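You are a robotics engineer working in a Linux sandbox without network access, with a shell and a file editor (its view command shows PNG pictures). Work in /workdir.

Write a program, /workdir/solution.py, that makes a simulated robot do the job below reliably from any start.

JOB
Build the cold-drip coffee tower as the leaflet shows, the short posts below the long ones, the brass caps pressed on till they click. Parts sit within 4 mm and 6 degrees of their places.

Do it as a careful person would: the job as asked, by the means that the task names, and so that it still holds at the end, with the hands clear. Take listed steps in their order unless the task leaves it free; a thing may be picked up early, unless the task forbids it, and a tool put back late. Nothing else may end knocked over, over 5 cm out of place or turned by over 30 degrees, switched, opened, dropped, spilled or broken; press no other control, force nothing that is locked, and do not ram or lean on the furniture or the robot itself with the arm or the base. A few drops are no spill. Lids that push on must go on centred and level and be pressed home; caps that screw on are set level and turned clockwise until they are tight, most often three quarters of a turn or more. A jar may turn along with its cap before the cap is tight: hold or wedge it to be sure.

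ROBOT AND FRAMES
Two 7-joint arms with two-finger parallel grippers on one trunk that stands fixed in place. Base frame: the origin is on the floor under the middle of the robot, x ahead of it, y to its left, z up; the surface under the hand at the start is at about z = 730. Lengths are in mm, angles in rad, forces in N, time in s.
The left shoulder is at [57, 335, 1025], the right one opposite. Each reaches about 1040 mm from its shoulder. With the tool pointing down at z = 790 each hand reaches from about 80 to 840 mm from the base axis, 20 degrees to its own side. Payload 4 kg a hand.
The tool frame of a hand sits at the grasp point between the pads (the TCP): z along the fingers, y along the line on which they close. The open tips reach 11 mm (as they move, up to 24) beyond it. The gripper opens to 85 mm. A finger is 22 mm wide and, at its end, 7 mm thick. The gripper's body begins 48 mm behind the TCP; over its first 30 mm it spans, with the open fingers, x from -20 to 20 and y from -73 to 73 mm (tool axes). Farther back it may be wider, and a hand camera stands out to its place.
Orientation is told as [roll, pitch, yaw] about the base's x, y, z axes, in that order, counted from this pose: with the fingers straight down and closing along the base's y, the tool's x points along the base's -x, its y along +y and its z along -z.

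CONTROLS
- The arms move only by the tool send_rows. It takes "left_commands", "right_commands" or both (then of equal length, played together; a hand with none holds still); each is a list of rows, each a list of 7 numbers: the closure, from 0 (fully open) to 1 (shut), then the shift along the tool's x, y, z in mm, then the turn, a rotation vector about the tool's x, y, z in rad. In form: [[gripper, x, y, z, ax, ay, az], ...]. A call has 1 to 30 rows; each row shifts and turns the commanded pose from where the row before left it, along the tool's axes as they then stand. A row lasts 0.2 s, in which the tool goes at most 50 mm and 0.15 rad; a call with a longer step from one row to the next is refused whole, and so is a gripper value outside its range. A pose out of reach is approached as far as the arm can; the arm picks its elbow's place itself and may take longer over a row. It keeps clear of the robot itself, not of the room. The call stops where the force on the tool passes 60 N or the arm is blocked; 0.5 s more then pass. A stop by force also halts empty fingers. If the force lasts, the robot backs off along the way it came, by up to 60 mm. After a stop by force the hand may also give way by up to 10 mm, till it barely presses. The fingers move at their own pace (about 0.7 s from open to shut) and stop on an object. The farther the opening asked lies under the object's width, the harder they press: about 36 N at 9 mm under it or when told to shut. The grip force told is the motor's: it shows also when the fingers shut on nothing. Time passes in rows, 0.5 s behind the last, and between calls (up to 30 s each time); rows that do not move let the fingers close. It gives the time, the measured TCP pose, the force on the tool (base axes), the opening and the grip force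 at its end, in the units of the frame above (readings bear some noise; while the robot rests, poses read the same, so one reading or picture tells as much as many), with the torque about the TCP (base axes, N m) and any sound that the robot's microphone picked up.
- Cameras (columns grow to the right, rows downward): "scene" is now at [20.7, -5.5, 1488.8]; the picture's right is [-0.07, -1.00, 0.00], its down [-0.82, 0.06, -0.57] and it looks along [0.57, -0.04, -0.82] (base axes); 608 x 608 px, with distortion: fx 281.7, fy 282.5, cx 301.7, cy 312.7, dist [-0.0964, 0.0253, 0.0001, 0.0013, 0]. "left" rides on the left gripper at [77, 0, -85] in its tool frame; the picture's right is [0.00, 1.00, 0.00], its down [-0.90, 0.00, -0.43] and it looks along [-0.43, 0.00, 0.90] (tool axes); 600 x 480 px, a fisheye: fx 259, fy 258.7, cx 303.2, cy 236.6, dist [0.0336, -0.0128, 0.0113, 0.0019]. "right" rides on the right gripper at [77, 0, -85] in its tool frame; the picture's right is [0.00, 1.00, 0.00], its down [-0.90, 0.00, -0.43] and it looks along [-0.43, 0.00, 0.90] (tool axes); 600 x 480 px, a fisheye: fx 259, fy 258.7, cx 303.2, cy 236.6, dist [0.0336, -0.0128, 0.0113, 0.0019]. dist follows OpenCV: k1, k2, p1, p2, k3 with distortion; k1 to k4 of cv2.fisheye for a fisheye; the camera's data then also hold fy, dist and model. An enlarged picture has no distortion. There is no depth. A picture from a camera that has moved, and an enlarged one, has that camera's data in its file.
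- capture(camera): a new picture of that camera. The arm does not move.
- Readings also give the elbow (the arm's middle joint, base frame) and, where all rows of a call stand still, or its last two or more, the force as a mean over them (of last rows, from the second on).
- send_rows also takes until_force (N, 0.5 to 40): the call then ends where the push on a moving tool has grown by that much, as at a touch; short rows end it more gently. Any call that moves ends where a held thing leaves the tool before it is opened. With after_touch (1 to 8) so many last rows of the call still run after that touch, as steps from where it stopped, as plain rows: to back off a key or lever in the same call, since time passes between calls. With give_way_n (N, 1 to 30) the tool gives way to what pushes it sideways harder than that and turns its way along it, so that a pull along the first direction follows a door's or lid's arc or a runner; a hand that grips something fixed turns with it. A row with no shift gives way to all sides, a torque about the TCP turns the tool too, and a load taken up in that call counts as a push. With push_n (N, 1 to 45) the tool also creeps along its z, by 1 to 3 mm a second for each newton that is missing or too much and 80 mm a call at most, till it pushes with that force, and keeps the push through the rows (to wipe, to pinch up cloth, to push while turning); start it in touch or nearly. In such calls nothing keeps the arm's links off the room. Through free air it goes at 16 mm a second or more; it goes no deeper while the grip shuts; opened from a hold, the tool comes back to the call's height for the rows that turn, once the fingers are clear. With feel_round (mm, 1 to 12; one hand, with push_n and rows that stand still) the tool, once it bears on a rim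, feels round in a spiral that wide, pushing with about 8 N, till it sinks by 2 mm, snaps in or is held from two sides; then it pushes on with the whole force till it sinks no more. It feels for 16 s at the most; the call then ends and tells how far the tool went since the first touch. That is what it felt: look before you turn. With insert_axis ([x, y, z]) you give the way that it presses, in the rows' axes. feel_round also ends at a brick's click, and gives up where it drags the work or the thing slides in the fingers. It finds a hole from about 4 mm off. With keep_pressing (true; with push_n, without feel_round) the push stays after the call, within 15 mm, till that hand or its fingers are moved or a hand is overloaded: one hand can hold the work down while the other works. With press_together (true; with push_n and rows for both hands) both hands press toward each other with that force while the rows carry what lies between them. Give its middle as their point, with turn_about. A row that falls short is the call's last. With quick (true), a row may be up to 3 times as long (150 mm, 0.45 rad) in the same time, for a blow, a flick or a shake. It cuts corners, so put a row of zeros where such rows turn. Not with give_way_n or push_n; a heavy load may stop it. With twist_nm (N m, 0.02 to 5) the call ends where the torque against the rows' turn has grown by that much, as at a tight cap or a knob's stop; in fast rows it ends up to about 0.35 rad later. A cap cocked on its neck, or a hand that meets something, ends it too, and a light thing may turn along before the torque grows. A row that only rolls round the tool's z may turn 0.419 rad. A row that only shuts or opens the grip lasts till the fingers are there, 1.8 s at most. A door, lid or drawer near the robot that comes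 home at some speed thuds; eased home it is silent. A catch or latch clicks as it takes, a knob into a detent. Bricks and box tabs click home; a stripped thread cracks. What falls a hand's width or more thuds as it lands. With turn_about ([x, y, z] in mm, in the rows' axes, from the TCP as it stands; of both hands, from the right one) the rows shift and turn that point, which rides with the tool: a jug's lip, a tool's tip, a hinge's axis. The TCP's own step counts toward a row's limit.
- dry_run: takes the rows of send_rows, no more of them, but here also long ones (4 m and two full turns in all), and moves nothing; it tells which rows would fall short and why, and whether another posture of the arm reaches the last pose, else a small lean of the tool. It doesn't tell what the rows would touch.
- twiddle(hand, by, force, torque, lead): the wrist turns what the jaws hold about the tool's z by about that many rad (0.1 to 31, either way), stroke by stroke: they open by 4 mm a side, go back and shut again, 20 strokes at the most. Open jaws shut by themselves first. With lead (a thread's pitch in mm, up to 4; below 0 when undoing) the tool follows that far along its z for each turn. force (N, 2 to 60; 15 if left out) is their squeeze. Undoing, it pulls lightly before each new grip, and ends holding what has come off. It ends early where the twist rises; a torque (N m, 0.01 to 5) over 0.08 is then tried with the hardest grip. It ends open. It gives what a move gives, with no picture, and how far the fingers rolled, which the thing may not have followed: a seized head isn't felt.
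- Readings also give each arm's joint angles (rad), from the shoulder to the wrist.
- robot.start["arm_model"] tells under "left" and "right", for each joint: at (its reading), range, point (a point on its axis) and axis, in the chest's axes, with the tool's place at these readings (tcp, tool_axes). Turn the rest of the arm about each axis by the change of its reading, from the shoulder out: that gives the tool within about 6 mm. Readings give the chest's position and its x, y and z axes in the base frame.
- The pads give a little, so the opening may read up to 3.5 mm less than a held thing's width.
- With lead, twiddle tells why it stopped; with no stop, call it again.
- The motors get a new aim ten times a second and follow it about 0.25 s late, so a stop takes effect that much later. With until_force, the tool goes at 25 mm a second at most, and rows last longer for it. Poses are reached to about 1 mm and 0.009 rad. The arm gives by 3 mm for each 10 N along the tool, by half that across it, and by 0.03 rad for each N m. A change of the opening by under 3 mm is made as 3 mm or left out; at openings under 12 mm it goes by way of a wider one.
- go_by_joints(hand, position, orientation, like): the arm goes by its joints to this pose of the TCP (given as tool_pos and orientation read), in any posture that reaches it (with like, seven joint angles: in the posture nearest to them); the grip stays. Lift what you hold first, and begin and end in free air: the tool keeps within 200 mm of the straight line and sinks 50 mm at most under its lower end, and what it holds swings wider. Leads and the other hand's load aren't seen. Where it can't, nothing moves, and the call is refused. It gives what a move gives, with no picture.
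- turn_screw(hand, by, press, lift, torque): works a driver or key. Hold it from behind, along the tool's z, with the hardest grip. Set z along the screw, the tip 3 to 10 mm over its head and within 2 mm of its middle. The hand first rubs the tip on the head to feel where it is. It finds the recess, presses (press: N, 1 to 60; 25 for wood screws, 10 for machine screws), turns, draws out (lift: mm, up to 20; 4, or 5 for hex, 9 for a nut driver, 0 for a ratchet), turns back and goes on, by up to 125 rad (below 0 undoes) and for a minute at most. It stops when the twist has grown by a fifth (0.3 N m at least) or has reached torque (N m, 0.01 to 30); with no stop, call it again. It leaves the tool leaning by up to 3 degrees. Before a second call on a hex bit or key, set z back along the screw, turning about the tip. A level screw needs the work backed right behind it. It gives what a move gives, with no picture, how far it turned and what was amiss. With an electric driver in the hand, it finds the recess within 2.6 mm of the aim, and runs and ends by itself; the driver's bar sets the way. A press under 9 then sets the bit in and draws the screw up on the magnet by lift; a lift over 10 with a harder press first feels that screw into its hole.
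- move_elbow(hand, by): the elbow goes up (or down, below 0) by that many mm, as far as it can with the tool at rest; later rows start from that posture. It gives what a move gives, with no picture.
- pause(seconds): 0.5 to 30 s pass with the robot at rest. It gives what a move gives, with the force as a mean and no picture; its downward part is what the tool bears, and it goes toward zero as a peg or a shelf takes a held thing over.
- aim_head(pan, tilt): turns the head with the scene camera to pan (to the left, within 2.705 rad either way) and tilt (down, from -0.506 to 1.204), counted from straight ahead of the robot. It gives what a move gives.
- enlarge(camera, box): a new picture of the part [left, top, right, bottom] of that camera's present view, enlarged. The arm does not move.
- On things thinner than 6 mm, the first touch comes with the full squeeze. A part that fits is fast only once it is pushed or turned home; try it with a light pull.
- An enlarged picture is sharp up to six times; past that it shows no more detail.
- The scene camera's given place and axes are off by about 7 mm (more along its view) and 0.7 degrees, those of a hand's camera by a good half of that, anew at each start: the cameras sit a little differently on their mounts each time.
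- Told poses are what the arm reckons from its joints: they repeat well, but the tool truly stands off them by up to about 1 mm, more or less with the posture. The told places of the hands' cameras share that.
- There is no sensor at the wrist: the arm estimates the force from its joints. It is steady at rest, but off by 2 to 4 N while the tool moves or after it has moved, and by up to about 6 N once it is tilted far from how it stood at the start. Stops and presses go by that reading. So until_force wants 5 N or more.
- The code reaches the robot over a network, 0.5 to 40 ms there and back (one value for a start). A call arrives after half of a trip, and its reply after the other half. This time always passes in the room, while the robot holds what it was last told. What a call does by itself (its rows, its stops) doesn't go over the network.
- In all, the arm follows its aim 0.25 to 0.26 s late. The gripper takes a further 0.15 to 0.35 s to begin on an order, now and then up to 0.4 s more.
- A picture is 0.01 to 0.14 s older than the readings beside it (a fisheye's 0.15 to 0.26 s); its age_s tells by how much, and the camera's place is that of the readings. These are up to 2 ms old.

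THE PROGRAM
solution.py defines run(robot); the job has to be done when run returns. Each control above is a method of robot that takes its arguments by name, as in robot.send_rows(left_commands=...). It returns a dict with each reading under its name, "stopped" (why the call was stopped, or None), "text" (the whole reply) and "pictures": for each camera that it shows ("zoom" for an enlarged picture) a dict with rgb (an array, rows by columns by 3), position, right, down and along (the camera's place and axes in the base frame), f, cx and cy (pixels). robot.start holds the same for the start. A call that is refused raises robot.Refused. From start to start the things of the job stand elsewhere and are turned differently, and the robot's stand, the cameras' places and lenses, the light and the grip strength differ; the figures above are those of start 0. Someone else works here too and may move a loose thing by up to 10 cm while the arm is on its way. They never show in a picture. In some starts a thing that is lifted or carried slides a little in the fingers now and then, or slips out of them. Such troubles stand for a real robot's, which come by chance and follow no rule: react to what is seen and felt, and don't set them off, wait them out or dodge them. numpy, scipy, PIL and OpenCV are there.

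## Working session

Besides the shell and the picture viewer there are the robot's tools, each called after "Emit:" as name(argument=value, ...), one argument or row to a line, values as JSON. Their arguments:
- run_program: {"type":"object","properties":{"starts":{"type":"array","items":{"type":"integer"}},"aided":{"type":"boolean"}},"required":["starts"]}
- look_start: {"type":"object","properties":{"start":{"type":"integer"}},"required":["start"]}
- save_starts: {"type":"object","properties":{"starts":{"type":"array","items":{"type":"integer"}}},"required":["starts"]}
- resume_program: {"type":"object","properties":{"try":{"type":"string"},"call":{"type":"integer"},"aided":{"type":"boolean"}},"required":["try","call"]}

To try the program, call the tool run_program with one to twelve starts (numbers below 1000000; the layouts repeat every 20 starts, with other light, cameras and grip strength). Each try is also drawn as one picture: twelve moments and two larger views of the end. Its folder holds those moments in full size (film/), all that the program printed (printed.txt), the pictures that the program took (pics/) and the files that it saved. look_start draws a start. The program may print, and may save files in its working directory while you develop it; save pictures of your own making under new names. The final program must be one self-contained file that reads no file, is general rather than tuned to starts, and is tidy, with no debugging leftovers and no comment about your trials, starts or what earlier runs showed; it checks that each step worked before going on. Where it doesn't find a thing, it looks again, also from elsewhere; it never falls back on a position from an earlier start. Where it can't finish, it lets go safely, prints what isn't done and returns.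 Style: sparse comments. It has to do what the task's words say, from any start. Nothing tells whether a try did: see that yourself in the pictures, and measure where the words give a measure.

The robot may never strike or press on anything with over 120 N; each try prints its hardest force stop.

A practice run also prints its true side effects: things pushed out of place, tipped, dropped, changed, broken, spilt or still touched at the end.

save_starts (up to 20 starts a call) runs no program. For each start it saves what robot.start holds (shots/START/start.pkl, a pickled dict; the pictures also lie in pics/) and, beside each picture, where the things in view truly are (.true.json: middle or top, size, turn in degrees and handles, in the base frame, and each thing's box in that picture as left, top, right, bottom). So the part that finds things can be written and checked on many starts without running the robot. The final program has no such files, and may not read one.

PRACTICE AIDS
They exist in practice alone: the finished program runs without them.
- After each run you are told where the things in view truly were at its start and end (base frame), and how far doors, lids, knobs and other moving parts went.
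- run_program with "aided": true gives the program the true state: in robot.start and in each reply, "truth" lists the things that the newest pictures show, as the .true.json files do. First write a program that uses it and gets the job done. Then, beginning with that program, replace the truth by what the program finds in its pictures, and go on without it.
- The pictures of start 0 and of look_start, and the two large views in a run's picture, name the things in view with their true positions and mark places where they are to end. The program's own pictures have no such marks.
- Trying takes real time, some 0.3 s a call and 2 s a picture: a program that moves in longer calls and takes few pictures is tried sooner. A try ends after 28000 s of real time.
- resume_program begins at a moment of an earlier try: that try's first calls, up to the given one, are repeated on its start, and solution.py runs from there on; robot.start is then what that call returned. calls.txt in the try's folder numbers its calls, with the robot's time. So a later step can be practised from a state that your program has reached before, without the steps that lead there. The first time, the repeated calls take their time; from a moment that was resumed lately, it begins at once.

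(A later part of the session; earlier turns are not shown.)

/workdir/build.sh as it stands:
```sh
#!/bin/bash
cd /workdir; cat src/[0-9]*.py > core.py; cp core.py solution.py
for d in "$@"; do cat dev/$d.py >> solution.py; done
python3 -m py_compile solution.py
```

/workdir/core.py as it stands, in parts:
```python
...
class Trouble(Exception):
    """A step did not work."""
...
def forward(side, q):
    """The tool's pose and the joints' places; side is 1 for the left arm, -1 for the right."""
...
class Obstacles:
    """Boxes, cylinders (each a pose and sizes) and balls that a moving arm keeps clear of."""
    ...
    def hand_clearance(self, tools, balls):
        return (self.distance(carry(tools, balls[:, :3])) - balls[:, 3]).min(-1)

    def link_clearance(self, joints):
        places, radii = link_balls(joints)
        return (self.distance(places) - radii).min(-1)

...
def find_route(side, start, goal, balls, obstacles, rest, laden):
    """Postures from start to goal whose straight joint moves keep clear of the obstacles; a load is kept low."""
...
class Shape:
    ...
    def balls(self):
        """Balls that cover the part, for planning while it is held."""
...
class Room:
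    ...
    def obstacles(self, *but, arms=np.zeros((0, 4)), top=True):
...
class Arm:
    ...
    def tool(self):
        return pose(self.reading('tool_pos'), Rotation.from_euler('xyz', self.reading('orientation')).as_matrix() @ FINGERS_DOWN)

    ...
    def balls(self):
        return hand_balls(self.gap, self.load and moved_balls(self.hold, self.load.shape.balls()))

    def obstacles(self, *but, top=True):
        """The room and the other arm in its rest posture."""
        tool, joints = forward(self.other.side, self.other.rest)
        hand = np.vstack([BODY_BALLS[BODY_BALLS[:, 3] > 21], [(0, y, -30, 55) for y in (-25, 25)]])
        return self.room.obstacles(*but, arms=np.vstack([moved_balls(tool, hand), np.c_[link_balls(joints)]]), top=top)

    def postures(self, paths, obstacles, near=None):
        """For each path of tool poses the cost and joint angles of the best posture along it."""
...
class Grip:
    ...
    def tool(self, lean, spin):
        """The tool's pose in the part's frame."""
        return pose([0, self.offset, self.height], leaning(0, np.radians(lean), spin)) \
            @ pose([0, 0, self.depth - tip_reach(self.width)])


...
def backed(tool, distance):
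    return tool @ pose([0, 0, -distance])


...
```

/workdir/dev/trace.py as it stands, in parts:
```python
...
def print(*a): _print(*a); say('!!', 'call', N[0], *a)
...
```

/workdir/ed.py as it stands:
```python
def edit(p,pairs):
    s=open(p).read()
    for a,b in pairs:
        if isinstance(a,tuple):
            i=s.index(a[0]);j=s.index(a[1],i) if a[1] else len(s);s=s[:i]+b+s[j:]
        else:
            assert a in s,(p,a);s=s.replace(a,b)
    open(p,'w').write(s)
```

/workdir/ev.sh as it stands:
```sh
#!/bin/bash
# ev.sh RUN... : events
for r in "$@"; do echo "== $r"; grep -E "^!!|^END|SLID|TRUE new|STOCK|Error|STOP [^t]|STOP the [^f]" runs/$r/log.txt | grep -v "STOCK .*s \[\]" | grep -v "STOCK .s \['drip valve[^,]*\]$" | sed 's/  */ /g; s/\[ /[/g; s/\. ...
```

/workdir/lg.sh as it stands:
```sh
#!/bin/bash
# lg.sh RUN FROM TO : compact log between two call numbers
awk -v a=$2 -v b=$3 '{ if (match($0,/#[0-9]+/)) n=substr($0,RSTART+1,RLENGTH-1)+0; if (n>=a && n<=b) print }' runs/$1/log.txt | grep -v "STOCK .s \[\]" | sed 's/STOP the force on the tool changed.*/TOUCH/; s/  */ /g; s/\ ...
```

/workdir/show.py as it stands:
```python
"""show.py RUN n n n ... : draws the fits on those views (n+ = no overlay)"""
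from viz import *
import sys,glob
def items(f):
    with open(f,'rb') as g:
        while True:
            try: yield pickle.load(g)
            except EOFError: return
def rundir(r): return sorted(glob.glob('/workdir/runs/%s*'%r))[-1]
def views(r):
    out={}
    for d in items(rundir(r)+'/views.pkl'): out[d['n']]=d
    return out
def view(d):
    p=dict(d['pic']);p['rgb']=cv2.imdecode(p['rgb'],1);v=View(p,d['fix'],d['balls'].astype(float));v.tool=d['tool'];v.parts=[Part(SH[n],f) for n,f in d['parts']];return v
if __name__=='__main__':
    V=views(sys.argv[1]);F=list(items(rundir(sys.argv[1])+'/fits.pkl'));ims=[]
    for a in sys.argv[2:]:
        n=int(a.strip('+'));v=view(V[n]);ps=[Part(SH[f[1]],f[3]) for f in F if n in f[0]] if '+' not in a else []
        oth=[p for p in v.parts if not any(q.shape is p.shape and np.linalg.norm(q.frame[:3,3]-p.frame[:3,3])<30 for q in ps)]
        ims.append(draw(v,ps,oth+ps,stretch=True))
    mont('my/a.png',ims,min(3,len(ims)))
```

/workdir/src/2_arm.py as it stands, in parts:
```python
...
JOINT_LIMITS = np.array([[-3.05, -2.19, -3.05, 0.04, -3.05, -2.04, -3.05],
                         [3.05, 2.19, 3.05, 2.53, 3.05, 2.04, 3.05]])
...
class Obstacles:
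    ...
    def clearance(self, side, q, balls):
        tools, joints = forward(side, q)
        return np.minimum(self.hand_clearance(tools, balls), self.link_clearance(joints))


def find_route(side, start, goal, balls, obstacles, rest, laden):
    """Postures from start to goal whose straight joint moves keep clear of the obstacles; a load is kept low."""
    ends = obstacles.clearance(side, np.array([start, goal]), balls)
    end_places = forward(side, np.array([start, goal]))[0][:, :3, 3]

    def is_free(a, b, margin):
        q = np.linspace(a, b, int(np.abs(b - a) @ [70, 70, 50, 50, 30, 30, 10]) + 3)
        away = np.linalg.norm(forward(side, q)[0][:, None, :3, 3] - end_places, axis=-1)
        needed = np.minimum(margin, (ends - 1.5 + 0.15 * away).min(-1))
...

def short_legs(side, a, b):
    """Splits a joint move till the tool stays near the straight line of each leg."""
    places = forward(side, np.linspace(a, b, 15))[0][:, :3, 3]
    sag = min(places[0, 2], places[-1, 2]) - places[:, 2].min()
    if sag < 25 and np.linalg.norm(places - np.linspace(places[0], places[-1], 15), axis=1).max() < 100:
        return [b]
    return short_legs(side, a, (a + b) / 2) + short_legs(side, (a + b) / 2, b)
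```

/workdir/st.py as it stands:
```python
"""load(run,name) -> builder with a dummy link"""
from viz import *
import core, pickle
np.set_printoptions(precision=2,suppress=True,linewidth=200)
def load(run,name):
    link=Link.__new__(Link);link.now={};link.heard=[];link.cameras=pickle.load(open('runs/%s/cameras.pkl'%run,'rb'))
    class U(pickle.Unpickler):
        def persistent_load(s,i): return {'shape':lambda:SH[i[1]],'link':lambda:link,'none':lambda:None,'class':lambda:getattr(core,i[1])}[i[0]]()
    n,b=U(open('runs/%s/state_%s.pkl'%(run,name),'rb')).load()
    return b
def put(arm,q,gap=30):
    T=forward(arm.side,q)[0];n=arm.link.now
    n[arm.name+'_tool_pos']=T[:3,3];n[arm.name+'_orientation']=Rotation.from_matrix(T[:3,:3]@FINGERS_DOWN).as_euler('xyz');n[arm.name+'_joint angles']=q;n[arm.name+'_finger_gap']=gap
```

Emit:
run_program(
  starts=[45,46,47,48,49,50,51,52],
  aided=true,
)

```text
start 45: the program ran to its end; ended at 873 s after 378 calls; force stops 0; side effects: none; picture: runs/021_start45/film.png
truly, at the start (base frame, mm): tower base middle [534.0, 0.0, 749.0], turned -91.0 degrees; glass carafe middle [353.0, -15.0, 773.0], turned 173.0 degrees; short post middle [323.0, 240.0, 808.0], turned -86.0 degrees; short post middle [327.0, 180.0, 808.0], turned -86.0 degrees; short post middle [331.0, 120.0, 808.0], turned -86.0 degrees; round shelf middle [547.0, 225.0, 736.0], turned -85.0 degrees; long post middle [383.0, 244.0, 828.0], turned -86.0 degrees; long post middle [387.0, 184.0, 828.0], turned -86.0 degrees; long post middle [391.0, 124.0, 828.0], turned -86.0 degrees; round shelf middle [675.0, -198.0, 736.0], turned 6.0 degrees; glass cylinder middle [427.0, -209.0, 775.0], turned 141.0 degrees; coffee filter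 middle [333.0, -289.0, 772.0], turned 125.0 degrees; drip valve middle [453.0, -415.0, 760.0], turned -82.0 degrees; water flask middle [526.0, -405.0, 811.0], turned -82.0 degrees; flask stopper middle [341.0, -110.0, 745.0], turned -92.0 degrees; brass cap middle [372.0, 324.0, 739.0], turned 155.0 degrees
truly, at the end (base frame, mm): tower base middle [535.0, -1.0, 749.0], turned -91.0 degrees; glass carafe middle [535.0, 0.0, 793.0], turned 133.0 degrees; short post middle [502.0, -55.0, 814.0], turned 116.0 degrees; short post middle [503.0, 55.0, 814.0], turned 163.0 degrees; short post middle [599.0, -1.0, 814.0], turned -86.0 degrees; round shelf middle [547.0, 225.0, 736.0], turned -85.0 degrees; long post middle [383.0, 244.0, 828.0], turned -86.0 degrees; long post middle [387.0, 184.0, 828.0], turned -86.0 degrees; long post middle [391.0, 124.0, 828.0], turned -86.0 degrees; round shelf middle [535.0, 0.0, 856.0], turned 29.0 degrees; glass cylinder middle [543.0, -245.0, 775.0], turned 65.0 degrees; coffee filter middle [333.0, -289.0, 772.0], turned 125.0 degrees; drip valve middle [453.0, -415.0, 760.0], turned -82.0 degrees; water flask middle [526.0, -405.0, 811.0], turned -82.0 degrees; flask stopper middle [341.0, -110.0, 745.0], turned -92.0 degrees; brass cap middle [372.0, 324.0, 739.0], turned 155.0 degrees
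Trouble: the glass carafe slipped out of the fingers.
Trouble: the short post slipped out of the fingers.
Trouble: the round shelf slipped out of the fingers.
Trouble: the glass cylinder slipped out of the fingers.
Trouble: no clear way for the arm.
Trouble: no clear way for the arm.
Trouble: no clear way for the arm.
Trouble: no clear way for the arm.
Trouble: no clear way for the arm.
Stopped: 6 attempts at a step failed. Not in place: glass cylinder, coffee filter, long post, long post, long post, round shelf, brass cap, brass cap, brass cap, drip valve, water flask, flask stopper

start 46: the program ran to its end; ended at 1962 s after 862 calls; force stops 0; side effects: drip lid on the floor; picture: runs/021_start46/film.png
truly, at the start (base frame, mm): tower base middle [606.0, -2.0, 749.0], turned 1.0 degrees; glass carafe middle [636.0, -189.0, 773.0], turned 164.0 degrees; short post middle [530.0, 266.0, 808.0], turned -87.0 degrees; short post middle [534.0, 206.0, 808.0], turned -87.0 degrees; short post middle [537.0, 146.0, 808.0], turned -87.0 degrees; round shelf middle [741.0, 250.0, 736.0], turned -81.0 degrees; long post middle [590.0, 269.0, 828.0], turned -87.0 degrees; long post middle [593.0, 209.0, 828.0], turned -87.0 degrees; long post middle [597.0, 149.0, 828.0], turned -87.0 degrees; round shelf middle [887.0, -154.0, 736.0], turned 148.0 degrees; glass cylinder middle [545.0, -150.0, 775.0], turned -91.0 degrees; coffee filter middle [650.0, -284.0, 772.0], turned 129.0 degrees; drip valve middle [617.0, -401.0, 754.0], turned 118.0 degrees; water flask middle [858.0, -338.0, 811.0], turned -90.0 degrees; flask stopper middle [517.0, -395.0, 745.0], turned 86.0 degrees; brass cap middle [541.0, 332.0, 739.0], turned 19.0 degrees
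truly, at the end (base frame, mm): tower base middle [606.0, -2.0, 749.0], turned 1.0 degrees; glass carafe middle [607.0, -2.0, 793.0], turned -180.0 degrees; short post middle [552.0, -35.0, 814.0], turned -179.0 degrees; short post middle [605.0, 62.0, 814.0], turned -30.0 degrees; short post middle [663.0, -33.0, 814.0], turned -151.0 degrees; round shelf middle [606.0, -1.0, 1008.0], turned -118.0 degrees; long post middle [552.0, -35.0, 946.0], turned -82.0 degrees; long post middle [605.0, 62.0, 946.0], turned -151.0 degrees; long post middle [663.0, -33.0, 946.0], turned -166.0 degrees; round shelf middle [607.0, -2.0, 856.0], turned -119.0 degrees; glass cylinder middle [607.0, -2.0, 895.0], turned -90.0 degrees; coffee filter middle [607.0, -3.0, 909.0], turned -160.0 degrees; drip valve middle [606.0, -2.0, 1006.0], turned -148.0 degrees; water flask middle [606.0, -3.0, 1073.0], turned -1.0 degrees; flask stopper middle [352.0, -428.0, 15.0], turned -19.0 degrees; brass cap middle [605.0, 62.0, 1028.0], turned 77.0 degrees
Trouble: the glass cylinder slipped out of the fingers.
Trouble: the coffee filter slipped out of the fingers.
Trouble: the long post slipped out of the fingers.
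Trouble: the round shelf slipped out of the fingers.
Trouble: the flask stopper slipped out of the fingers.
Trouble: the flask stopper is not where it was.
Trouble: the flask stopper is not where it was.
Trouble: the flask stopper is not where it was.
Trouble: the flask stopper is not where it was.
Trouble: the flask stopper is not where it was.
Stopped: 6 attempts at a step failed. Not in place: flask stopper

start 47: the program ran to its end; ended at 1443 s after 618 calls; force stops 0; side effects: none; picture: runs/021_start47/film.png
truly, at the start (base frame, mm): tower base middle [590.0, 5.0, 749.0], turned -90.0 degrees; glass carafe middle [432.0, -24.0, 773.0], turned 113.0 degrees; short post middle [454.0, 295.0, 808.0], turned -91.0 degrees; short post middle [454.0, 235.0, 808.0], turned -91.0 degrees; short post middle [453.0, 175.0, 808.0], turned -91.0 degrees; round shelf middle [679.0, 274.0, 736.0], turned 2.0 degrees; long post middle [514.0, 295.0, 828.0], turned -91.0 degrees; long post middle [514.0, 235.0, 828.0], turned -91.0 degrees; long post middle [513.0, 175.0, 828.0], turned -91.0 degrees; round shelf middle [711.0, -228.0, 736.0], turned 21.0 degrees; glass cylinder middle [440.0, -243.0, 775.0], turned -162.0 degrees; coffee filter middle [453.0, -123.0, 772.0], turned 61.0 degrees; drip valve middle [599.0, -403.0, 760.0], turned -88.0 degrees; water flask middle [673.0, -400.0, 811.0], turned -88.0 degrees; flask stopper middle [524.0, -238.0, 745.0], turned -60.0 degrees; brass cap middle [641.0, 149.0, 739.0], turned 89.0 degrees
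truly, at the end (base frame, mm): tower base middle [590.0, 5.0, 749.0], turned -90.0 degrees; glass carafe middle [591.0, 6.0, 793.0], turned 98.0 degrees; short post middle [558.0, -50.0, 814.0], turned 84.0 degrees; short post middle [558.0, 60.0, 814.0], turned -166.0 degrees; short post middle [654.0, 5.0, 814.0], turned 118.0 degrees; round shelf middle [679.0, 274.0, 736.0], turned 2.0 degrees; long post middle [514.0, 295.0, 828.0], turned -91.0 degrees; long post middle [513.0, 235.0, 828.0], turned -91.0 degrees; long post middle [513.0, 175.0, 828.0], turned -91.0 degrees; round shelf middle [590.0, 5.0, 856.0], turned 30.0 degrees; glass cylinder middle [590.0, 6.0, 895.0], turned 156.0 degrees; coffee filter middle [589.0, 5.0, 909.0], turned 133.0 degrees; drip valve middle [599.0, -403.0, 760.0], turned -88.0 degrees; water flask middle [673.0, -400.0, 811.0], turned -88.0 degrees; flask stopper middle [524.0, -238.0, 745.0], turned -60.0 degrees; brass cap middle [641.0, 149.0, 739.0], turned 89.0 degrees
Trouble: the short post slipped out of the fingers.
Trouble: the short post slipped out of the fingers.
Trouble: the coffee filter slipped out of the fingers.
Trouble: the coffee filter slipped out of the fingers.
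Trouble: the coffee filter is not where it was.
Trouble: the coffee filter is nowhere to be seen.
Trouble: the coffee filter is not where it was.
Trouble: the coffee filter is nowhere to be seen.
Stopped: 6 attempts at a step failed. Not in place: coffee filter, long post, long post, long post, round shelf, brass cap, brass cap, brass cap, drip valve, water flask, flask stopper

start 48: the program ran to its end; ended at 1368 s after 621 calls; force stops 0; side effects: drip valve is still touched; picture: runs/021_start48/film.png
truly, at the start (base frame, mm): tower base middle [490.0, 5.0, 749.0], turned -90.0 degrees; glass carafe middle [316.0, 73.0, 773.0], turned 29.0 degrees; short post middle [355.0, 280.0, 808.0], turned -90.0 degrees; short post middle [355.0, 220.0, 808.0], turned -90.0 degrees; short post middle [355.0, 160.0, 808.0], turned -90.0 degrees; round shelf middle [555.0, 220.0, 736.0], turned -75.0 degrees; long post middle [415.0, 280.0, 828.0], turned -90.0 degrees; long post middle [415.0, 220.0, 828.0], turned -90.0 degrees; long post middle [415.0, 160.0, 828.0], turned -90.0 degrees; round shelf middle [551.0, -201.0, 736.0], turned -93.0 degrees; glass cylinder middle [339.0, -230.0, 775.0], turned -161.0 degrees; coffee filter middle [406.0, -144.0, 772.0], turned 128.0 degrees; drip valve middle [546.0, -410.0, 760.0], turned -69.0 degrees; water flask middle [615.0, -384.0, 811.0], turned -69.0 degrees; flask stopper middle [405.0, -375.0, 745.0], turned -142.0 degrees; brass cap middle [512.0, 390.0, 739.0], turned -168.0 degrees
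truly, at the end (base frame, mm): tower base middle [490.0, 4.0, 749.0], turned -89.0 degrees; glass carafe middle [490.0, 4.0, 793.0], turned 72.0 degrees; short post middle [554.0, 5.0, 814.0], turned 178.0 degrees; short post middle [457.0, 59.0, 814.0], turned -179.0 degrees; short post middle [459.0, -52.0, 814.0], turned -107.0 degrees; round shelf middle [491.0, 4.0, 856.0], turned -89.0 degrees; long post middle [553.0, 4.0, 946.0], turned 179.0 degrees; long post middle [457.0, 59.0, 946.0], turned -87.0 degrees; long post middle [459.0, -52.0, 946.0], turned -102.0 degrees; round shelf middle [489.0, 4.0, 1008.0], turned -89.0 degrees; glass cylinder middle [491.0, 3.0, 895.0], turned 150.0 degrees; coffee filter middle [490.0, 2.0, 909.0], turned 128.0 degrees; drip valve middle [546.0, -410.0, 819.0], turned -68.0 degrees; water flask middle [615.0, -384.0, 811.0], turned -69.0 degrees; flask stopper middle [406.0, -380.0, 745.0], turned -143.0 degrees; brass cap middle [457.0, 60.0, 1028.0], turned 79.0 degrees
Trouble: the glass cylinder slipped out of the fingers.
Trouble: the long post slipped out of the fingers.
Trouble: the round shelf slipped out of the fingers.
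Trouble: no clear way for the arm.
Trouble: no clear way for the arm.
Trouble: no clear way for the arm.
Trouble: no clear way for the arm.
Trouble: no clear way for the arm.
Trouble: no clear way for the arm.
Stopped: 6 attempts at a step failed. Not in place: drip valve, water flask, flask stopper

start 49: the program ran to its end; ended at 2063 s after 890 calls; force stops 0; side effects: none; picture: runs/021_start49/film.png
truly, at the start (base frame, mm): tower base middle [690.0, -45.0, 749.0], turned -90.0 degrees; glass carafe middle [538.0, -37.0, 773.0], turned -23.0 degrees; short post middle [551.0, 230.0, 808.0], turned -89.0 degrees; short post middle [552.0, 170.0, 808.0], turned -89.0 degrees; short post middle [554.0, 110.0, 808.0], turned -89.0 degrees; round shelf middle [765.0, 180.0, 736.0], turned -75.0 degrees; long post middle [611.0, 231.0, 828.0], turned -89.0 degrees; long post middle [612.0, 171.0, 828.0], turned -89.0 degrees; long post middle [614.0, 111.0, 828.0], turned -89.0 degrees; round shelf middle [794.0, -244.0, 736.0], turned -92.0 degrees; glass cylinder middle [568.0, -338.0, 775.0], turned -95.0 degrees; coffee filter middle [545.0, -160.0, 772.0], turned -42.0 degrees; drip valve middle [651.0, -450.0, 760.0], turned -92.0 degrees; water flask middle [725.0, -452.0, 811.0], turned -92.0 degrees; flask stopper middle [533.0, -438.0, 745.0], turned -121.0 degrees; brass cap middle [523.0, 384.0, 739.0], turned -162.0 degrees
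truly, at the end (base frame, mm): tower base middle [701.0, -47.0, 749.0], turned -89.0 degrees; glass carafe middle [700.0, -46.0, 793.0], turned -38.0 degrees; short post middle [668.0, 8.0, 814.0], turned -87.0 degrees; short post middle [670.0, -102.0, 814.0], turned 165.0 degrees; short post middle [765.0, -46.0, 814.0], turned -134.0 degrees; round shelf middle [701.0, -46.0, 856.0], turned -89.0 degrees; long post middle [669.0, 8.0, 946.0], turned -91.0 degrees; long post middle [670.0, -102.0, 946.0], turned -175.0 degrees; long post middle [765.0, -46.0, 946.0], turned -149.0 degrees; round shelf middle [701.0, -46.0, 1008.0], turned -149.0 degrees; glass cylinder middle [701.0, -47.0, 895.0], turned -1.0 degrees; coffee filter middle [701.0, -47.0, 909.0], turned -66.0 degrees; drip valve middle [518.0, -229.0, 747.0], turned -142.0 degrees; water flask middle [725.0, -452.0, 811.0], turned -92.0 degrees; flask stopper middle [533.0, -438.0, 745.0], turned -121.0 degrees; brass cap middle [670.0, -102.0, 1028.0], turned 121.0 degrees
Trouble: the glass carafe slipped out of the fingers.
Trouble: the round shelf is not where it was.
Trouble: the round shelf slipped out of the fingers.
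Trouble: the round shelf is nowhere to be seen.
Trouble: the round shelf is nowhere to be seen.
Trouble: the round shelf is nowhere to be seen.
Trouble: no hand can take the brass cap there.
Trouble: the brass cap is not where it was.
Trouble: the drip valve slipped out of the fingers.
Trouble: no clear way for the arm.
Trouble: no clear way for the arm.
Trouble: no clear way for the arm.
Trouble: no clear way for the arm.
Trouble: no clear way for the arm.
Stopped: 6 attempts at a step failed. Not in place: drip valve, water flask, flask stopper

start 50: the program ran to its end; ended at 1491 s after 613 calls; force stops 0; side effects: none; picture: runs/021_start50/film.png
truly, at the start (base frame, mm): tower base middle [682.0, -99.0, 749.0], turned -87.0 degrees; glass carafe middle [458.0, -93.0, 773.0], turned 69.0 degrees; short post middle [439.0, 175.0, 808.0], turned -99.0 degrees; short post middle [430.0, 115.0, 808.0], turned -99.0 degrees; short post middle [420.0, 56.0, 808.0], turned -99.0 degrees; round shelf middle [670.0, 116.0, 736.0], turned -87.0 degrees; long post middle [498.0, 165.0, 828.0], turned -99.0 degrees; long post middle [489.0, 106.0, 828.0], turned -99.0 degrees; long post middle [480.0, 47.0, 828.0], turned -99.0 degrees; round shelf middle [687.0, -337.0, 736.0], turned -89.0 degrees; glass cylinder middle [543.0, -248.0, 775.0], turned -60.0 degrees; coffee filter middle [536.0, -354.0, 772.0], turned 48.0 degrees; drip valve middle [446.0, -367.0, 754.0], turned 18.0 degrees; water flask middle [637.0, -465.0, 811.0], turned -90.0 degrees; flask stopper middle [523.0, -555.0, 745.0], turned -22.0 degrees; brass cap middle [527.0, 246.0, 739.0], turned 153.0 degrees
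truly, at the end (base frame, mm): tower base middle [682.0, -99.0, 749.0], turned -87.0 degrees; glass carafe middle [682.0, -99.0, 793.0], turned -3.0 degrees; short post middle [746.0, -96.0, 814.0], turned -39.0 degrees; short post middle [593.0, 453.0, 650.0], turned -11.0 degrees; short post middle [653.0, -157.0, 814.0], turned -159.0 degrees; round shelf middle [670.0, 116.0, 736.0], turned -87.0 degrees; long post middle [498.0, 166.0, 828.0], turned -99.0 degrees; long post middle [489.0, 106.0, 828.0], turned -99.0 degrees; long post middle [480.0, 47.0, 828.0], turned -99.0 degrees; round shelf middle [687.0, -337.0, 736.0], turned -89.0 degrees; glass cylinder middle [543.0, -248.0, 775.0], turned -60.0 degrees; coffee filter middle [536.0, -354.0, 772.0], turned 48.0 degrees; drip valve middle [446.0, -367.0, 754.0], turned 18.0 degrees; water flask middle [637.0, -465.0, 811.0], turned -90.0 degrees; flask stopper middle [523.0, -555.0, 745.0], turned -22.0 degrees; brass cap middle [527.0, 246.0, 739.0], turned 153.0 degrees
Trouble: the short post slipped out of the fingers.
Trouble: the short post is not where it was.
Trouble: the short post is not where it was.
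Trouble: the short post is not where it was.
Trouble: the short post is not where it was.
Trouble: the short post is not where it was.
Trouble: the short post is not where it was.
Trouble: the fingers did not close on the short post.
Trouble: the short post is not where it was.
Stopped: 6 attempts at a step failed. Not in place: short post, round shelf, glass cylinder, coffee filter, long post, long post, long post, round shelf, brass cap, brass cap, brass cap, drip valve, water flask, flask stopper

start 51: the program ran to its end; ended at 1350 s after 677 calls; force stops 0; side effects: none; picture: runs/021_start51/film.png
truly, at the start (base frame, mm): tower base middle [649.0, 7.0, 749.0], turned -86.0 degrees; glass carafe middle [572.0, -170.0, 773.0], turned -98.0 degrees; short post middle [532.0, 288.0, 808.0], turned -89.0 degrees; short post middle [533.0, 228.0, 808.0], turned -89.0 degrees; short post middle [534.0, 168.0, 808.0], turned -89.0 degrees; round shelf middle [765.0, 245.0, 736.0], turned -77.0 degrees; long post middle [592.0, 289.0, 828.0], turned -89.0 degrees; long post middle [593.0, 229.0, 828.0], turned -89.0 degrees; long post middle [594.0, 169.0, 828.0], turned -89.0 degrees; round shelf middle [774.0, -228.0, 736.0], turned -178.0 degrees; glass cylinder middle [615.0, -292.0, 775.0], turned -93.0 degrees; coffee filter middle [519.0, -264.0, 772.0], turned -70.0 degrees; drip valve middle [689.0, -394.0, 760.0], turned -95.0 degrees; water flask middle [763.0, -401.0, 811.0], turned -95.0 degrees; flask stopper middle [570.0, -400.0, 745.0], turned -57.0 degrees; brass cap middle [649.0, 439.0, 739.0], turned -159.0 degrees
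truly, at the end (base frame, mm): tower base middle [649.0, 7.0, 749.0], turned -86.0 degrees; glass carafe middle [649.0, 7.0, 793.0], turned -47.0 degrees; short post middle [613.0, 60.0, 814.0], turned -87.0 degrees; short post middle [622.0, -51.0, 814.0], turned 136.0 degrees; short post middle [713.0, 12.0, 814.0], turned -118.0 degrees; round shelf middle [649.0, 7.0, 1008.0], turned -85.0 degrees; long post middle [614.0, 59.0, 946.0], turned -98.0 degrees; long post middle [622.0, -51.0, 946.0], turned -145.0 degrees; long post middle [713.0, 12.0, 946.0], turned -145.0 degrees; round shelf middle [650.0, 7.0, 856.0], turned -85.0 degrees; glass cylinder middle [650.0, 7.0, 895.0], turned -46.0 degrees; coffee filter middle [649.0, 8.0, 909.0], turned -68.0 degrees; drip valve middle [650.0, 6.0, 1006.0], turned -33.0 degrees; water flask middle [650.0, 7.0, 1073.0], turned -13.0 degrees; flask stopper middle [650.0, 6.0, 1135.0], turned 109.0 degrees; brass cap middle [622.0, -51.0, 1028.0], turned 176.0 degrees
Trouble: the glass carafe slipped out of the fingers.
Trouble: the short post slipped out of the fingers.
Trouble: the brass cap slipped out of the fingers.
Trouble: the brass cap slipped out of the fingers.
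Trouble: the flask stopper slipped out of the fingers.
The tower is built.

start 52: the program ran to its end; ended at 1688 s after 810 calls; force stops 0; side effects: none; picture: runs/021_start52/film.png
truly, at the start (base frame, mm): tower base middle [590.0, 5.0, 749.0], turned -90.0 degrees; glass carafe middle [535.0, -236.0, 773.0], turned 111.0 degrees; short post middle [416.0, 308.0, 808.0], turned -85.0 degrees; short post middle [421.0, 249.0, 808.0], turned -85.0 degrees; short post middle [427.0, 189.0, 808.0], turned -85.0 degrees; round shelf middle [635.0, 240.0, 736.0], turned -87.0 degrees; long post middle [476.0, 314.0, 828.0], turned -85.0 degrees; long post middle [481.0, 254.0, 828.0], turned -85.0 degrees; long post middle [487.0, 194.0, 828.0], turned -85.0 degrees; round shelf middle [692.0, -193.0, 736.0], turned 9.0 degrees; glass cylinder middle [448.0, -134.0, 775.0], turned 16.0 degrees; coffee filter middle [457.0, -330.0, 772.0], turned -158.0 degrees; drip valve middle [735.0, -376.0, 754.0], turned 169.0 degrees; water flask middle [636.0, -370.0, 811.0], turned -90.0 degrees; flask stopper middle [446.0, -427.0, 745.0], turned -153.0 degrees; brass cap middle [630.0, 389.0, 739.0], turned -111.0 degrees
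truly, at the end (base frame, mm): tower base middle [590.0, 5.0, 749.0], turned -90.0 degrees; glass carafe middle [591.0, 6.0, 793.0], turned 108.0 degrees; short post middle [559.0, -50.0, 814.0], turned 118.0 degrees; short post middle [558.0, 60.0, 814.0], turned -148.0 degrees; short post middle [654.0, 6.0, 814.0], turned -120.0 degrees; round shelf middle [590.0, 6.0, 1008.0], turned 31.0 degrees; long post middle [559.0, -50.0, 946.0], turned -103.0 degrees; long post middle [558.0, 60.0, 946.0], turned -137.0 degrees; long post middle [654.0, 6.0, 946.0], turned -40.0 degrees; round shelf middle [590.0, 5.0, 856.0], turned 30.0 degrees; glass cylinder middle [591.0, 6.0, 895.0], turned -12.0 degrees; coffee filter middle [590.0, 7.0, 909.0], turned -86.0 degrees; drip valve middle [591.0, 6.0, 1006.0], turned 121.0 degrees; water flask middle [592.0, 6.0, 1073.0], turned -45.0 degrees; flask stopper middle [592.0, 5.0, 1135.0], turned -45.0 degrees; brass cap middle [654.0, 6.0, 1028.0], turned 91.0 degrees
Trouble: the glass carafe slipped out of the fingers.
Trouble: the long post slipped out of the fingers.
Trouble: the brass cap slipped out of the fingers.
Trouble: the drip valve slipped out of the fingers.
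Trouble: the water flask slipped out of the fingers.
Trouble: the flask stopper slipped out of the fingers.
The tower is built.
```

```bash
cd /workdir; ./ev.sh 021_start48 | tail -12; grep -n "PLAN drip" -A22 runs/021_start48/log.txt | sed 's/  */ /g' | cut -c1-170 | head -34; echo; ./ev.sh 021_start45 | tail -12;  ./ev.sh 021_start49 | tail -32
```

```text
 STOCK 2s ['round shelf [579 -245 736]']
 TRUE new place #508 round shelf [489 4 1008] tilt 0 from nearest 152
 TRUE new place #575 brass cap [457 59 1028] tilt 0 from nearest 443
 SLID 616 drip valve [544 -410 792] moved [-0.2 -0.8 3.8] rot [-0 -0 -0] 0.59 0.92 0.96 0.95 ERR [-1.9 -0.1 -2 ] tilt 0/0
!! call 616 Trouble: no clear way for the arm.
!! call 617 Trouble: no clear way for the arm.
!! call 618 Trouble: no clear way for the arm.
!! call 619 Trouble: no clear way for the arm.
!! call 620 Trouble: no clear way for the arm.
!! call 621 Trouble: no clear way for the arm.
!! call 621 Stopped: 6 attempts at a step failed Not in place: drip valve, water flask, flask stopper
END real 2419 clock 1367.7 
649:PLAN drip valve [ 551. -413. 730.] right cost 41.2 w52 lean 30 head -15 SPARE [ 447. -240.] tilt 0 18s
650- #604 t1234 l joints at [ 694.7 276.4 1170.1] F [ 1. -1. -1.] gap 0.0 g31 
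651- #605 t1237 l joints at [ 702. 458.8 1305.8] F [ 2. -1. -0.] gap 0.0 g30 
652- #606 t1241 r joints at [ 664.1 -268.4 1032.9] F [-2. -2. 0.] gap 84.9 g0 
653- #607 t1244 r joints at [ 502.3 -400.2 859.2] F [-1. 1. 2.] gap 84.9 g0 
654- #608 t1245 r rows1 [0. 0. 0.] at [ 502.3 -400.1 859.2] F [-2. -1. 1.] gap 66.0 g0 
655- locate 609 drip valve [ 545.4 -410.6 730. ] moved [-5.5 2.8 0. ] rot [0. 0. 0.] 0.84 ERR [-0.6 -0.6 -6. ] tilt 0/0
656- #610 t1248 r rows4 [-5.2 -1.3 52. ] at [ 524.2 -405. 811. ] F [-1. -1. 0.] gap 66.0 g0 
657- settle 611 drip valve [ 544.9 -410.2 730. ] moved [-0.5 0.4 0. ] rot [0. 0. 0.] 0.74 ERR [-1.1 -0.2 -6. ] tilt 0/0
658- #612 t1250 r rows5 [-0.5 -0.3 24.7] [8] at [ 535.6 -407.8 790. ] F [-2. -1. -0.] gap 66.0 g0 
659- #613 t1252 r rows1 [0. 0. 0.] at [ 535.1 -408.1 791.3] F [-3. -3. 1.] gap 51.5 g38 
660- settle 614 drip valve [ 544.4 -410. 730. ] moved [-0.6 0.1 0. ] rot [0.1 0.2 2.3] 0.60 ERR [-1.6 0.9 -6. ] tilt 0/0
661- #615 t1255 r rows8 [ 30. 0. -52.] at [ 535.4 -407.8 850. ] F [-1. 1. -1.] gap 51.5 g37 
662- SLID 616 drip valve [ 544. -410. 792.] moved [-0.2 -0.8 3.8] rot [-0. -0. -0.] 0.59 0.92 0.96 0.95 ERR [-1.9 -0.1 -2. ] tilt 0/0
663-!! call 616 Trouble: no clear way for the arm.
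664-STATE 14_1 call 616 real 2116
665-!! call 617 Trouble: no clear way for the arm.
666-STATE 14_2 call 617 real 2155
667-!! call 618 Trouble: no clear way for the arm.
668-STATE 14_3 call 618 real 2208
669-!! call 619 Trouble: no clear way for the arm.
670-STATE 14_4 call 619 real 2263
671-!! call 620 Trouble: no clear way for the arm.

 TRUE new place #309 round shelf [535 0 856] tilt 0 from nearest 255
!! DROP 322 glass cylinder [538 -174.9 905.9]
!! call 325 Trouble: the glass cylinder slipped out of the fingers.
 TRUE new place #329 glass cylinder [650 -166 757] tilt 90 from nearest 228
 STOCK 2s ['drip valve [457 -419 760]', 'glass cylinder [622 -164 775]']
!! call 374 Trouble: no clear way for the arm.
!! call 375 Trouble: no clear way for the arm.
!! call 376 Trouble: no clear way for the arm.
!! call 377 Trouble: no clear way for the arm.
!! call 378 Trouble: no clear way for the arm.
!! call 378 Stopped: 6 attempts at a step failed Not in place: glass cylinder, coffee filter, long post, long post, long post, round shelf, brass cap,
END real 1406 clock 872.8 
 STOCK 1s ['round shelf LOST', 'drip valve [659 -454 760]']
 STOCK 1s ['round shelf LOST', 'drip valve [659 -454 760]']
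 STOCK 1s ['round shelf LOST', 'drip valve [659 -454 760]']
 STOCK 1s ['round shelf LOST', 'drip valve [659 -454 760]']
 STOCK 1s ['round shelf LOST', 'drip valve [659 -454 760]']
 STOCK 6s ['round shelf LOST', 'drip valve [659 -454 760]', 'water flask [622 -509 766] lying']
 STOCK 1s ['round shelf LOST', 'drip valve [659 -454 760]']
 STOCK 1s ['round shelf LOST', 'drip valve [659 -454 760]']
 TRUE new place #664 round shelf [700 -44 856] tilt 0 from nearest 3
 TRUE new place #664 long post [667 11 946] tilt 0 from nearest 3
 TRUE new place #664 round shelf [753 -142 812] tilt 112 from nearest 7
 TRUE new place #664 coffee filter [700 -45 910] tilt 0 from nearest 4
 SLID 666 round shelf [749.9 -137.5 872.8] moved [-2.2 1.9 5.6] rot [0.6 0.3 1.1] 0.20 0.21 0.59 0.55 ERR [-0.4 -0.3 2.3] tilt 112/66
 SLID 672 round shelf [701.6 -45.6 1037.6] moved [1.1 0.7 -0.6] rot [-0 0.8 1.3] 0.60 0.59 0.73 0.77 ERR [-1.3 1.4 0.6] tilt 178/1
 SLID 678 round shelf [700.1 -46.4 1034.8] moved [-0.6 -0.1 -3.5] rot [-0.5 2.9 2 ] 0.26 0.53 0.72 0.79 ERR [0.4 1.7 -0.2] tilt 177/3
 TRUE new place #691 round shelf [701 -47 1008] tilt 180 from nearest 152
!! call 691 Trouble: no hand can take the brass cap there.
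 STOCK 1s ['drip valve [659 -454 760]', 'water flask [727 -451 811]']
!! call 713 Trouble: the brass cap is not where it was.
 STOCK 1s ['drip valve [659 -454 760]', 'brass cap [517 382 739] lying']
 TRUE new place #791 brass cap [670 -103 1028] tilt 0 from nearest 518
!! DROP 829 drip valve [688.4 -129.7 1067.5]
!! call 832 Trouble: the drip valve slipped out of the fingers.
 TRUE new place #836 drip valve [701 -169 754] tilt 180 from nearest 285
!! REFUSED 872 go_by_joints was refused: it found no way there; nothing moved 
!! call 885 Trouble: no clear way for the arm.
!! call 886 Trouble: no clear way for the arm.
!! call 887 Trouble: no clear way for the arm.
!! call 888 Trouble: no clear way for the arm.
!! call 889 Trouble: no clear way for the arm.
!! call 889 Stopped: 6 attempts at a step failed Not in place: drip valve, water flask, flask stopper
END real 2997 clock 2062.5 
```

```bash
cd /workdir && ./lg.sh 021_start45 329 376 170 | tail -32; ./lg.sh 021_start49 872 886 170; cat > t25.py <<'E'
from st import *
import sys,re
for run,name,n in (('021_start48','14_1',616),('021_start45','5_2',374),('021_start49','14_2',885)):
    b=load(run,name)
    import glob
    d=[l for l in open('runs/%s/calls.txt'%run)][-3:]
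    print(run,[ (a.name,a.load and a.load.shape.name) for a in b.arms]); print(d[-1][:200])
E
python3 t25.py; ls runs/021_start48/pics | tail -4
```

```text
 #356 r rows5 [-0.1 0.1 25 ] [8] at [657.9 -168.8 767.1] F [2 0 1] gap 68.4 g0 
 #357 r rows1 [0 0 0] at [658.1 -168.8 767.5] F [1 0 0] gap 53.6 g38 
 settle 358 glass cylinder [605 -168.4 756.7] moved [0 0.3 -0.1] rot [0 -0.1 -0.1] 0.48 ERR [0 -0.5 -0.2] tilt 90/90
 #359 r rows8 [-15 -15.5 -56 ] at [658.4 -169.1 827.5] F [1 0 -3] gap 53.6 g38 
 hold 360 glass cylinder [605 -168.4 817 ] moved [0 0 0] rot [0 0 0] 0.50 0.49 0.50 0.50 ERR [0 -0.5 0.1] tilt 90/90
 #361 r joints at [831.3 -204.2 886.2] F [-1 1 -3] gap 53.6 g39 
 #362 r joints at [903.1 -201.8 1066.9] F [1 3 -3] gap 53.6 g39 
 #363 r joints at [697.6 -373.6 1102.8] F [-2 3 -2] gap 53.6 g39 
 #364 r joints at [548.1 -244 838.2] F [0 1 -2] gap 53.6 g38 
 hold 365 glass cylinder [555.1 -250.7 785.4] moved [0.2 0.2 -0.2] rot [0 0 0] 0.62 0.69 0.71 0.71 ERR [-1 1.2 -0.6] tilt 0/0
 #366 r rows2 [-3.7 4.3 -14.6] at [534.5 -235.8 839 ] F [0 2 -3] gap 53.6 g38 
 #367 r joints at [534.6 -235.9 824.4] F [0 3 -2] gap 53.6 g38 
 hold 368 glass cylinder [541.4 -242.7 771.2] moved [0 0 0] rot [0 0 0] 0.69 0.69 0.71 0.71 ERR [-0.6 1.3 0.2] tilt 0/0
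 #369 r joints at [534.3 -237.1 821.3] F [-1 2 -2] gap 53.6 g38 
 #370 r rows12 [-42.4 -0.2 11.6] [12] at [535.2 -238.2 783 ] F [0 1 -1] gap 53.6 g38 TOUCH
 #371 r rows1 [0 0 0] at [535.2 -238.2 782.9] F [0 1 -1] gap 53.6 g38 
 hold 372 glass cylinder [542.2 -244.7 729.7] moved [0 0 0] rot [0 0 0] 0.69 0.69 0.71 0.71 ERR [-0.9 0.4 -0.3] tilt 0/0
 #373 r rows1 [0 0 0] at [535.2 -238.2 783 ] F [0 1 -2] gap 67.7 g0 
 SEATED glass cylinder left 0.0 off nominal [0 0]
 #374 r rows6 [0 0 -60] at [493.6 -196.6 799.1] F [0 -1 -2] gap 67.7 g0 
PLAN glass cylinder [542 -244 730] right cost 1.6 w54 lean 35 head -105 2s
!! call 374 Trouble: no clear way for the arm.
STATE 5_2 call 374 real 1315
!! call 375 Trouble: no clear way for the arm.
STATE 5_3 call 375 real 1332
!! call 376 Trouble: no clear way for the arm.
STATE 5_4 call 376 real 1356
!! call 377 Trouble: no clear way for the arm.
STATE 5_5 call 377 real 1376
!! call 378 Trouble: no clear way for the arm.
!! call 378 Stopped: 6 attempts at a step failed Not in place: glass cylinder, coffee filter, long post, long post, long post, round shelf, brass cap, brass cap, brass ca
END real 1406 clock 872.8 {'go_by_joints': [106.0, 429.0], 'aim_head': [6.0, 5.0], 'capture': [6.0, 6.0], 'enlarge': [147.0, 148.0], 'send_rows': [101.0, 160.0], 'pause':
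 #872 r joints at [859.7 -276.8 874.2] F [2 2 -1] gap 37.4 g43 
!! REFUSED 872 go_by_joints was refused: it found no way there; nothing moved {'hand': 'right', 'position': [606.2493606402285, -252.9817316756352, 1029.2958074976768], '
 #873 r joints at [788.1 -268.4 985 ] F [4 1 -2] gap 37.4 g43 
 #874 r joints at [605.8 -252.6 1029.1] F [3 -1 -3] gap 37.4 g43 
 #875 r joints at [545.8 -246.8 821.9] F [2 2 -3] gap 37.4 g43 
 hold 876 drip valve [550.7 -240.7 807.5] moved [0 0 0] rot [0 0 0] 0.88 0.88 0.90 0.90 ERR [-0.4 1.8 0.3] tilt 82/83
 #877 r rows2 [-5.4 9 -11 ] at [538.1 -233.7 822.5] F [4 0 -4] gap 37.4 g42 
 #878 r joints at [537.9 -233.9 808.3] F [2 2 -3] gap 37.4 g43 
 hold 879 drip valve [542.8 -227.3 793.5] moved [0 0 0] rot [0 0 0] 0.86 0.85 0.89 0.89 ERR [-0.2 1.3 0.3] tilt 82/83
 #880 r joints at [539 -235.5 804.4] F [2 1 -5] gap 37.4 g44 
 #881 r rows12 [-34 11 25.7] [12] at [539.5 -235 766.5] F [-1 0 5] gap 37.4 g43 
 #882 r rows1 [4.2 -1.8 -3.8] at [539.6 -233.9 766.7] F [1 1 -5] gap 37.4 g43 
 hold 883 drip valve [544.6 -227.9 752.3] moved [0 0 0] rot [0 0 0] 0.82 0.79 0.83 0.83 ERR [0.4 1.7 0.3] tilt 82/83
 #884 r rows1 [0 0 0] at [539.7 -234 767.4] F [2 1 -2] gap 51.8 g1 
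 SEATED drip valve left 0.8 off nominal [0 0]
 #885 r rows7 [0 0 -60] at [537.2 -185.3 802.1] F [3 1 -3] gap 51.5 g0 
!! call 885 Trouble: no clear way for the arm.
STATE 14_2 call 885 real 2920
!! call 886 Trouble: no clear way for the arm.
STATE 14_3 call 886 real 2937
!! call 887 Trouble: no clear way for the arm.
STATE 14_4 call 887 real 2953
!! call 888 Trouble: no clear way for the arm.
STATE 14_5 call 888 real 2970
!! call 889 Trouble: no clear way for the arm.
!! call 889 Stopped: 6 attempts at a step failed Not in place: drip valve, water flask, flask stopper
END real 2997 clock 2062.5 {'go_by_joints': [296.0, 1095.0], 'aim_head': [15.0, 17.0], 'capture': [56.0, 63.0], 'enlarge': [274.0, 291.0], 'send_rows': [232.0, 470.0], 'p
021_start48 [('left', None), ('right', 'drip valve')]
621 1367.7 s pause

021_start45 [('left', None), ('right', None)]
378 872.8 s pause

021_start49 [('left', None), ('right', None)]
889 2062.5 s pause

663_zoom.json
663_zoom.png
665_zoom.json
665_zoom.png
```

```bash
cd /workdir && cat > t25.py <<'E'
from st import *
from show import views
import sys,re,time
def case(run,name,n,back,gap):
    b=load(run,name);V=views(run);a=b.arms[1];tool=backed(V[n]['tool'],back)
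    put(b.arms[0],b.arms[0].rest,85)
    put(a,a.rest,gap)
    ob=a.obstacles();c,q=a.postures(tool[None,None],ob);q=q[0,0];put(a,q,gap)
    return b,a,q,ob
if __name__=='__main__':
  for args in (('021_start48','14_1',616,0,51.5),('021_start45','5_2',372,60,67.7),('021_start49','14_2',883,60,51.5)):
    b,a,q,ob=case(*args)
    T,J=forward(-1,q)
    print(args[0],q,'hand',ob.hand_clearance(T,a.balls()),'links',ob.link_clearance(J),'wrist',J[5])
    for i,(f,h) in enumerate(ob.boxes): print('  box',i,Obstacles([(f,h)]).hand_clearance(T,a.balls()).round(),Obstacles([(f,h)]).link_clearance(J).round(),end='')
    print()
    t=time.time()
    try: print(len(find_route(-1,q,a.rest,a.balls(),ob,a.rest,False)))
    except Trouble as e: print(e)
    print(time.time()-t)
E
python3 t25.py
```

```text
021_start48 [ 0.4   0.54  0.69  2.24 -1.84  0.28  1.65] hand 10.47412109375 links 62.36426544189453 wrist [ 384.81 -366.67 1117.16]
  box 0 10.0 80.0  box 1 81.0 81.0  box 2 81.0 81.0  box 3 81.0 62.0  box 4 61.0 81.0  box 5 81.0 81.0  box 6 81.0 81.0  box 7 29.0 81.0
no clear way for the arm
8.79172945022583
021_start45 [ 0.59  1.3  -0.58  1.89 -1.55 -1.87  0.02] hand 22.924468994140625 links 47.69285583496094 wrist [281.44  14.62 878.6 ]
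  box 0 81.0 81.0  box 1 81.0 81.0  box 2 81.0 81.0  box 3 81.0 48.0  box 4 36.0 81.0  box 5 81.0 81.0  box 6 81.0 81.0  box 7 81.0 81.0
no clear way for the arm
9.039973020553589
021_start49 [ 0.56  1.18 -0.32  1.17 -2.21 -1.67  0.17] hand 37.22357177734375 links 51.25248718261719 wrist [524.19  68.24 980.7 ]
  box 0 81.0 81.0  box 1 81.0 81.0  box 2 81.0 81.0  box 3 81.0 51.0  box 4 45.0 81.0  box 5 81.0 81.0  box 6 81.0 81.0  box 7 81.0 81.0
no clear way for the arm
9.530627489089966
```

```bash
cd /workdir && python3 - <<'E'
from ed import edit
edit('src/2_arm.py',[(("def find_route(","def short_legs("),'''class Passage:
    """Judges straight joint moves between two postures; near these, it asks for little more room than they have."""
    SWEEP = np.array([70, 70, 50, 50, 30, 30, 10])

    def __init__(self, side, ends, balls, obstacles):
        self.side, self.ends, self.balls, self.obstacles = side, ends, balls, obstacles
        self.end_room, self.end_places = obstacles.clearance(side, ends, balls), self.places(ends)

    def places(self, q):
        return forward(self.side, q)[0][:, :3, 3]

    def steps(self, a, b):
        return np.linspace(a, b, int(np.abs(b - a) @ self.SWEEP) + 3)

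    def allows(self, q, margin):
        away = np.linalg.norm(self.places(q)[:, None] - self.end_places, axis=-1)
        needed = np.minimum(margin, (self.end_room - 1.5 + margin / 170 * away).min(-1))
        return self.obstacles.clearance(self.side, q, self.balls) >= needed

    def is_free(self, a, b, margin):
        q = self.steps(a, b)
        return all(self.allows(q[k::4], margin).all() for k in range(min(4, len(q))))

    def reach(self, a, b, margin):
        """How far a move gets; it ends well short of what stops it."""
        q = self.steps(a, b)
        for k in range(0, len(q), 16):
            free = self.allows(q[k:k + 16], margin)
            if not free.all():
                return q[int(0.7 * (k + free.argmin()))]
        return b

    def shortest(self, extra, margin, laden):
        """The best route by way of some extra postures, or None; a load is kept low."""
        nodes = np.vstack([self.ends, extra])
        cost = np.abs(nodes[:, None] - nodes).max(-1) + 0.1 * np.abs(nodes[:, None] - nodes).sum(-1) + 0.3
        cost += 0.004 * laden * np.maximum(self.places(nodes)[:, 2] - self.end_places[:, 2].max(), 0)
        heap, done = [(0.0, 0.0, [0])], set()
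        while heap:
            _, spent, path = heapq.heappop(heap)
            last = path[-1]
            if last in done or (len(path) > 1 and not self.is_free(nodes[path[-2]], nodes[last], margin)):
                continue
            if last == 1:
                return list(nodes[path])
            done.add(last)
            for k in set(range(len(nodes))) - done:
                heapq.heappush(heap, (spent + cost[last, k] + cost[k, 1], spent + cost[last, k], path + [k]))

    def explore(self, targets, margin):
        """A route from two trees that grow from the ends toward the targets and each other, or None."""
        trees = [[[end]] for end in self.ends]

        def grow(tree, target):
            path = tree[np.argmin(np.abs([path[-1] - target for path in tree]) @ self.SWEEP)]
            tip = self.reach(path[-1], target, margin)
            if np.abs(tip - path[-1]).max() > 0.02:
                path = path + [tip]
                tree.append(path)
            return path

        for k, target in enumerate(targets):
            first = grow(trees[k % 2], target)
            second = grow(trees[1 - k % 2], first[-1])
            if np.allclose(first[-1], second[-1]):
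                return second + first[-2::-1] if k % 2 else first + second[-2::-1]


def find_route(side, start, goal, balls, obstacles, rest, laden):
    """Postures from start to goal whose straight joint moves keep clear of the obstacles."""
    passage, rng = Passage(side, np.array([start, goal]), balls, obstacles), np.random.default_rng(0)

    def scatter(count, spread):
        blend = start + rng.random((count, 1)) * (goal - start)
        lifted = blend + rng.random((count, 1)) * (rest - blend) * [0.3, 1, 0.3, 0.5, 0, 0.3, 0]
        q = np.clip(lifted + rng.normal(0, spread, (count, 7)) * rng.random((count, 1)) ** 0.5, *(JOINT_LIMITS * 0.97))
        q[:, 3] = np.clip(q[:, 3], 0.4, 2.3)
        return q

    if passage.is_free(start, goal, 25):
        return [start, goal]
    for margin, count in ((25, 150), (20, 200)):
        extra = scatter(count, 0.15)
        if route := passage.shortest(extra[obstacles.clearance(side, extra, balls) > margin + 5], margin, laden):
            return route
    for margin in (20, 12, 6):
        if route := passage.explore(scatter(600, 0.7), margin):
            along = np.vstack([np.linspace(a, b, 3, endpoint=False) for a, b in zip(route, route[1:])])
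            return passage.shortest(along[1:], margin, laden) or route
    raise Trouble('no clear way for the arm')


''')])
E
./build.sh trace drop; python3 t25.py
```

```text
021_start48 [ 0.4   0.54  0.69  2.24 -1.84  0.28  1.65] hand 10.47412109375 links 62.36426544189453 wrist [ 384.81 -366.67 1117.16]
  box 0 10.0 80.0  box 1 81.0 81.0  box 2 81.0 81.0  box 3 81.0 62.0  box 4 61.0 81.0  box 5 81.0 81.0  box 6 81.0 81.0  box 7 29.0 81.0
4
11.9786856174469
021_start45 [ 0.59  1.3  -0.58  1.89 -1.55 -1.87  0.02] hand 22.924468994140625 links 47.69285583496094 wrist [281.44  14.62 878.6 ]
  box 0 81.0 81.0  box 1 81.0 81.0  box 2 81.0 81.0  box 3 81.0 48.0  box 4 36.0 81.0  box 5 81.0 81.0  box 6 81.0 81.0  box 7 81.0 81.0
5
19.9356586933136
021_start49 [ 0.56  1.18 -0.32  1.17 -2.21 -1.67  0.17] hand 37.22357177734375 links 51.25248718261719 wrist [524.19  68.24 980.7 ]
  box 0 81.0 81.0  box 1 81.0 81.0  box 2 81.0 81.0  box 3 81.0 51.0  box 4 45.0 81.0  box 5 81.0 81.0  box 6 81.0 81.0  box 7 81.0 81.0
3
7.856481552124023
```

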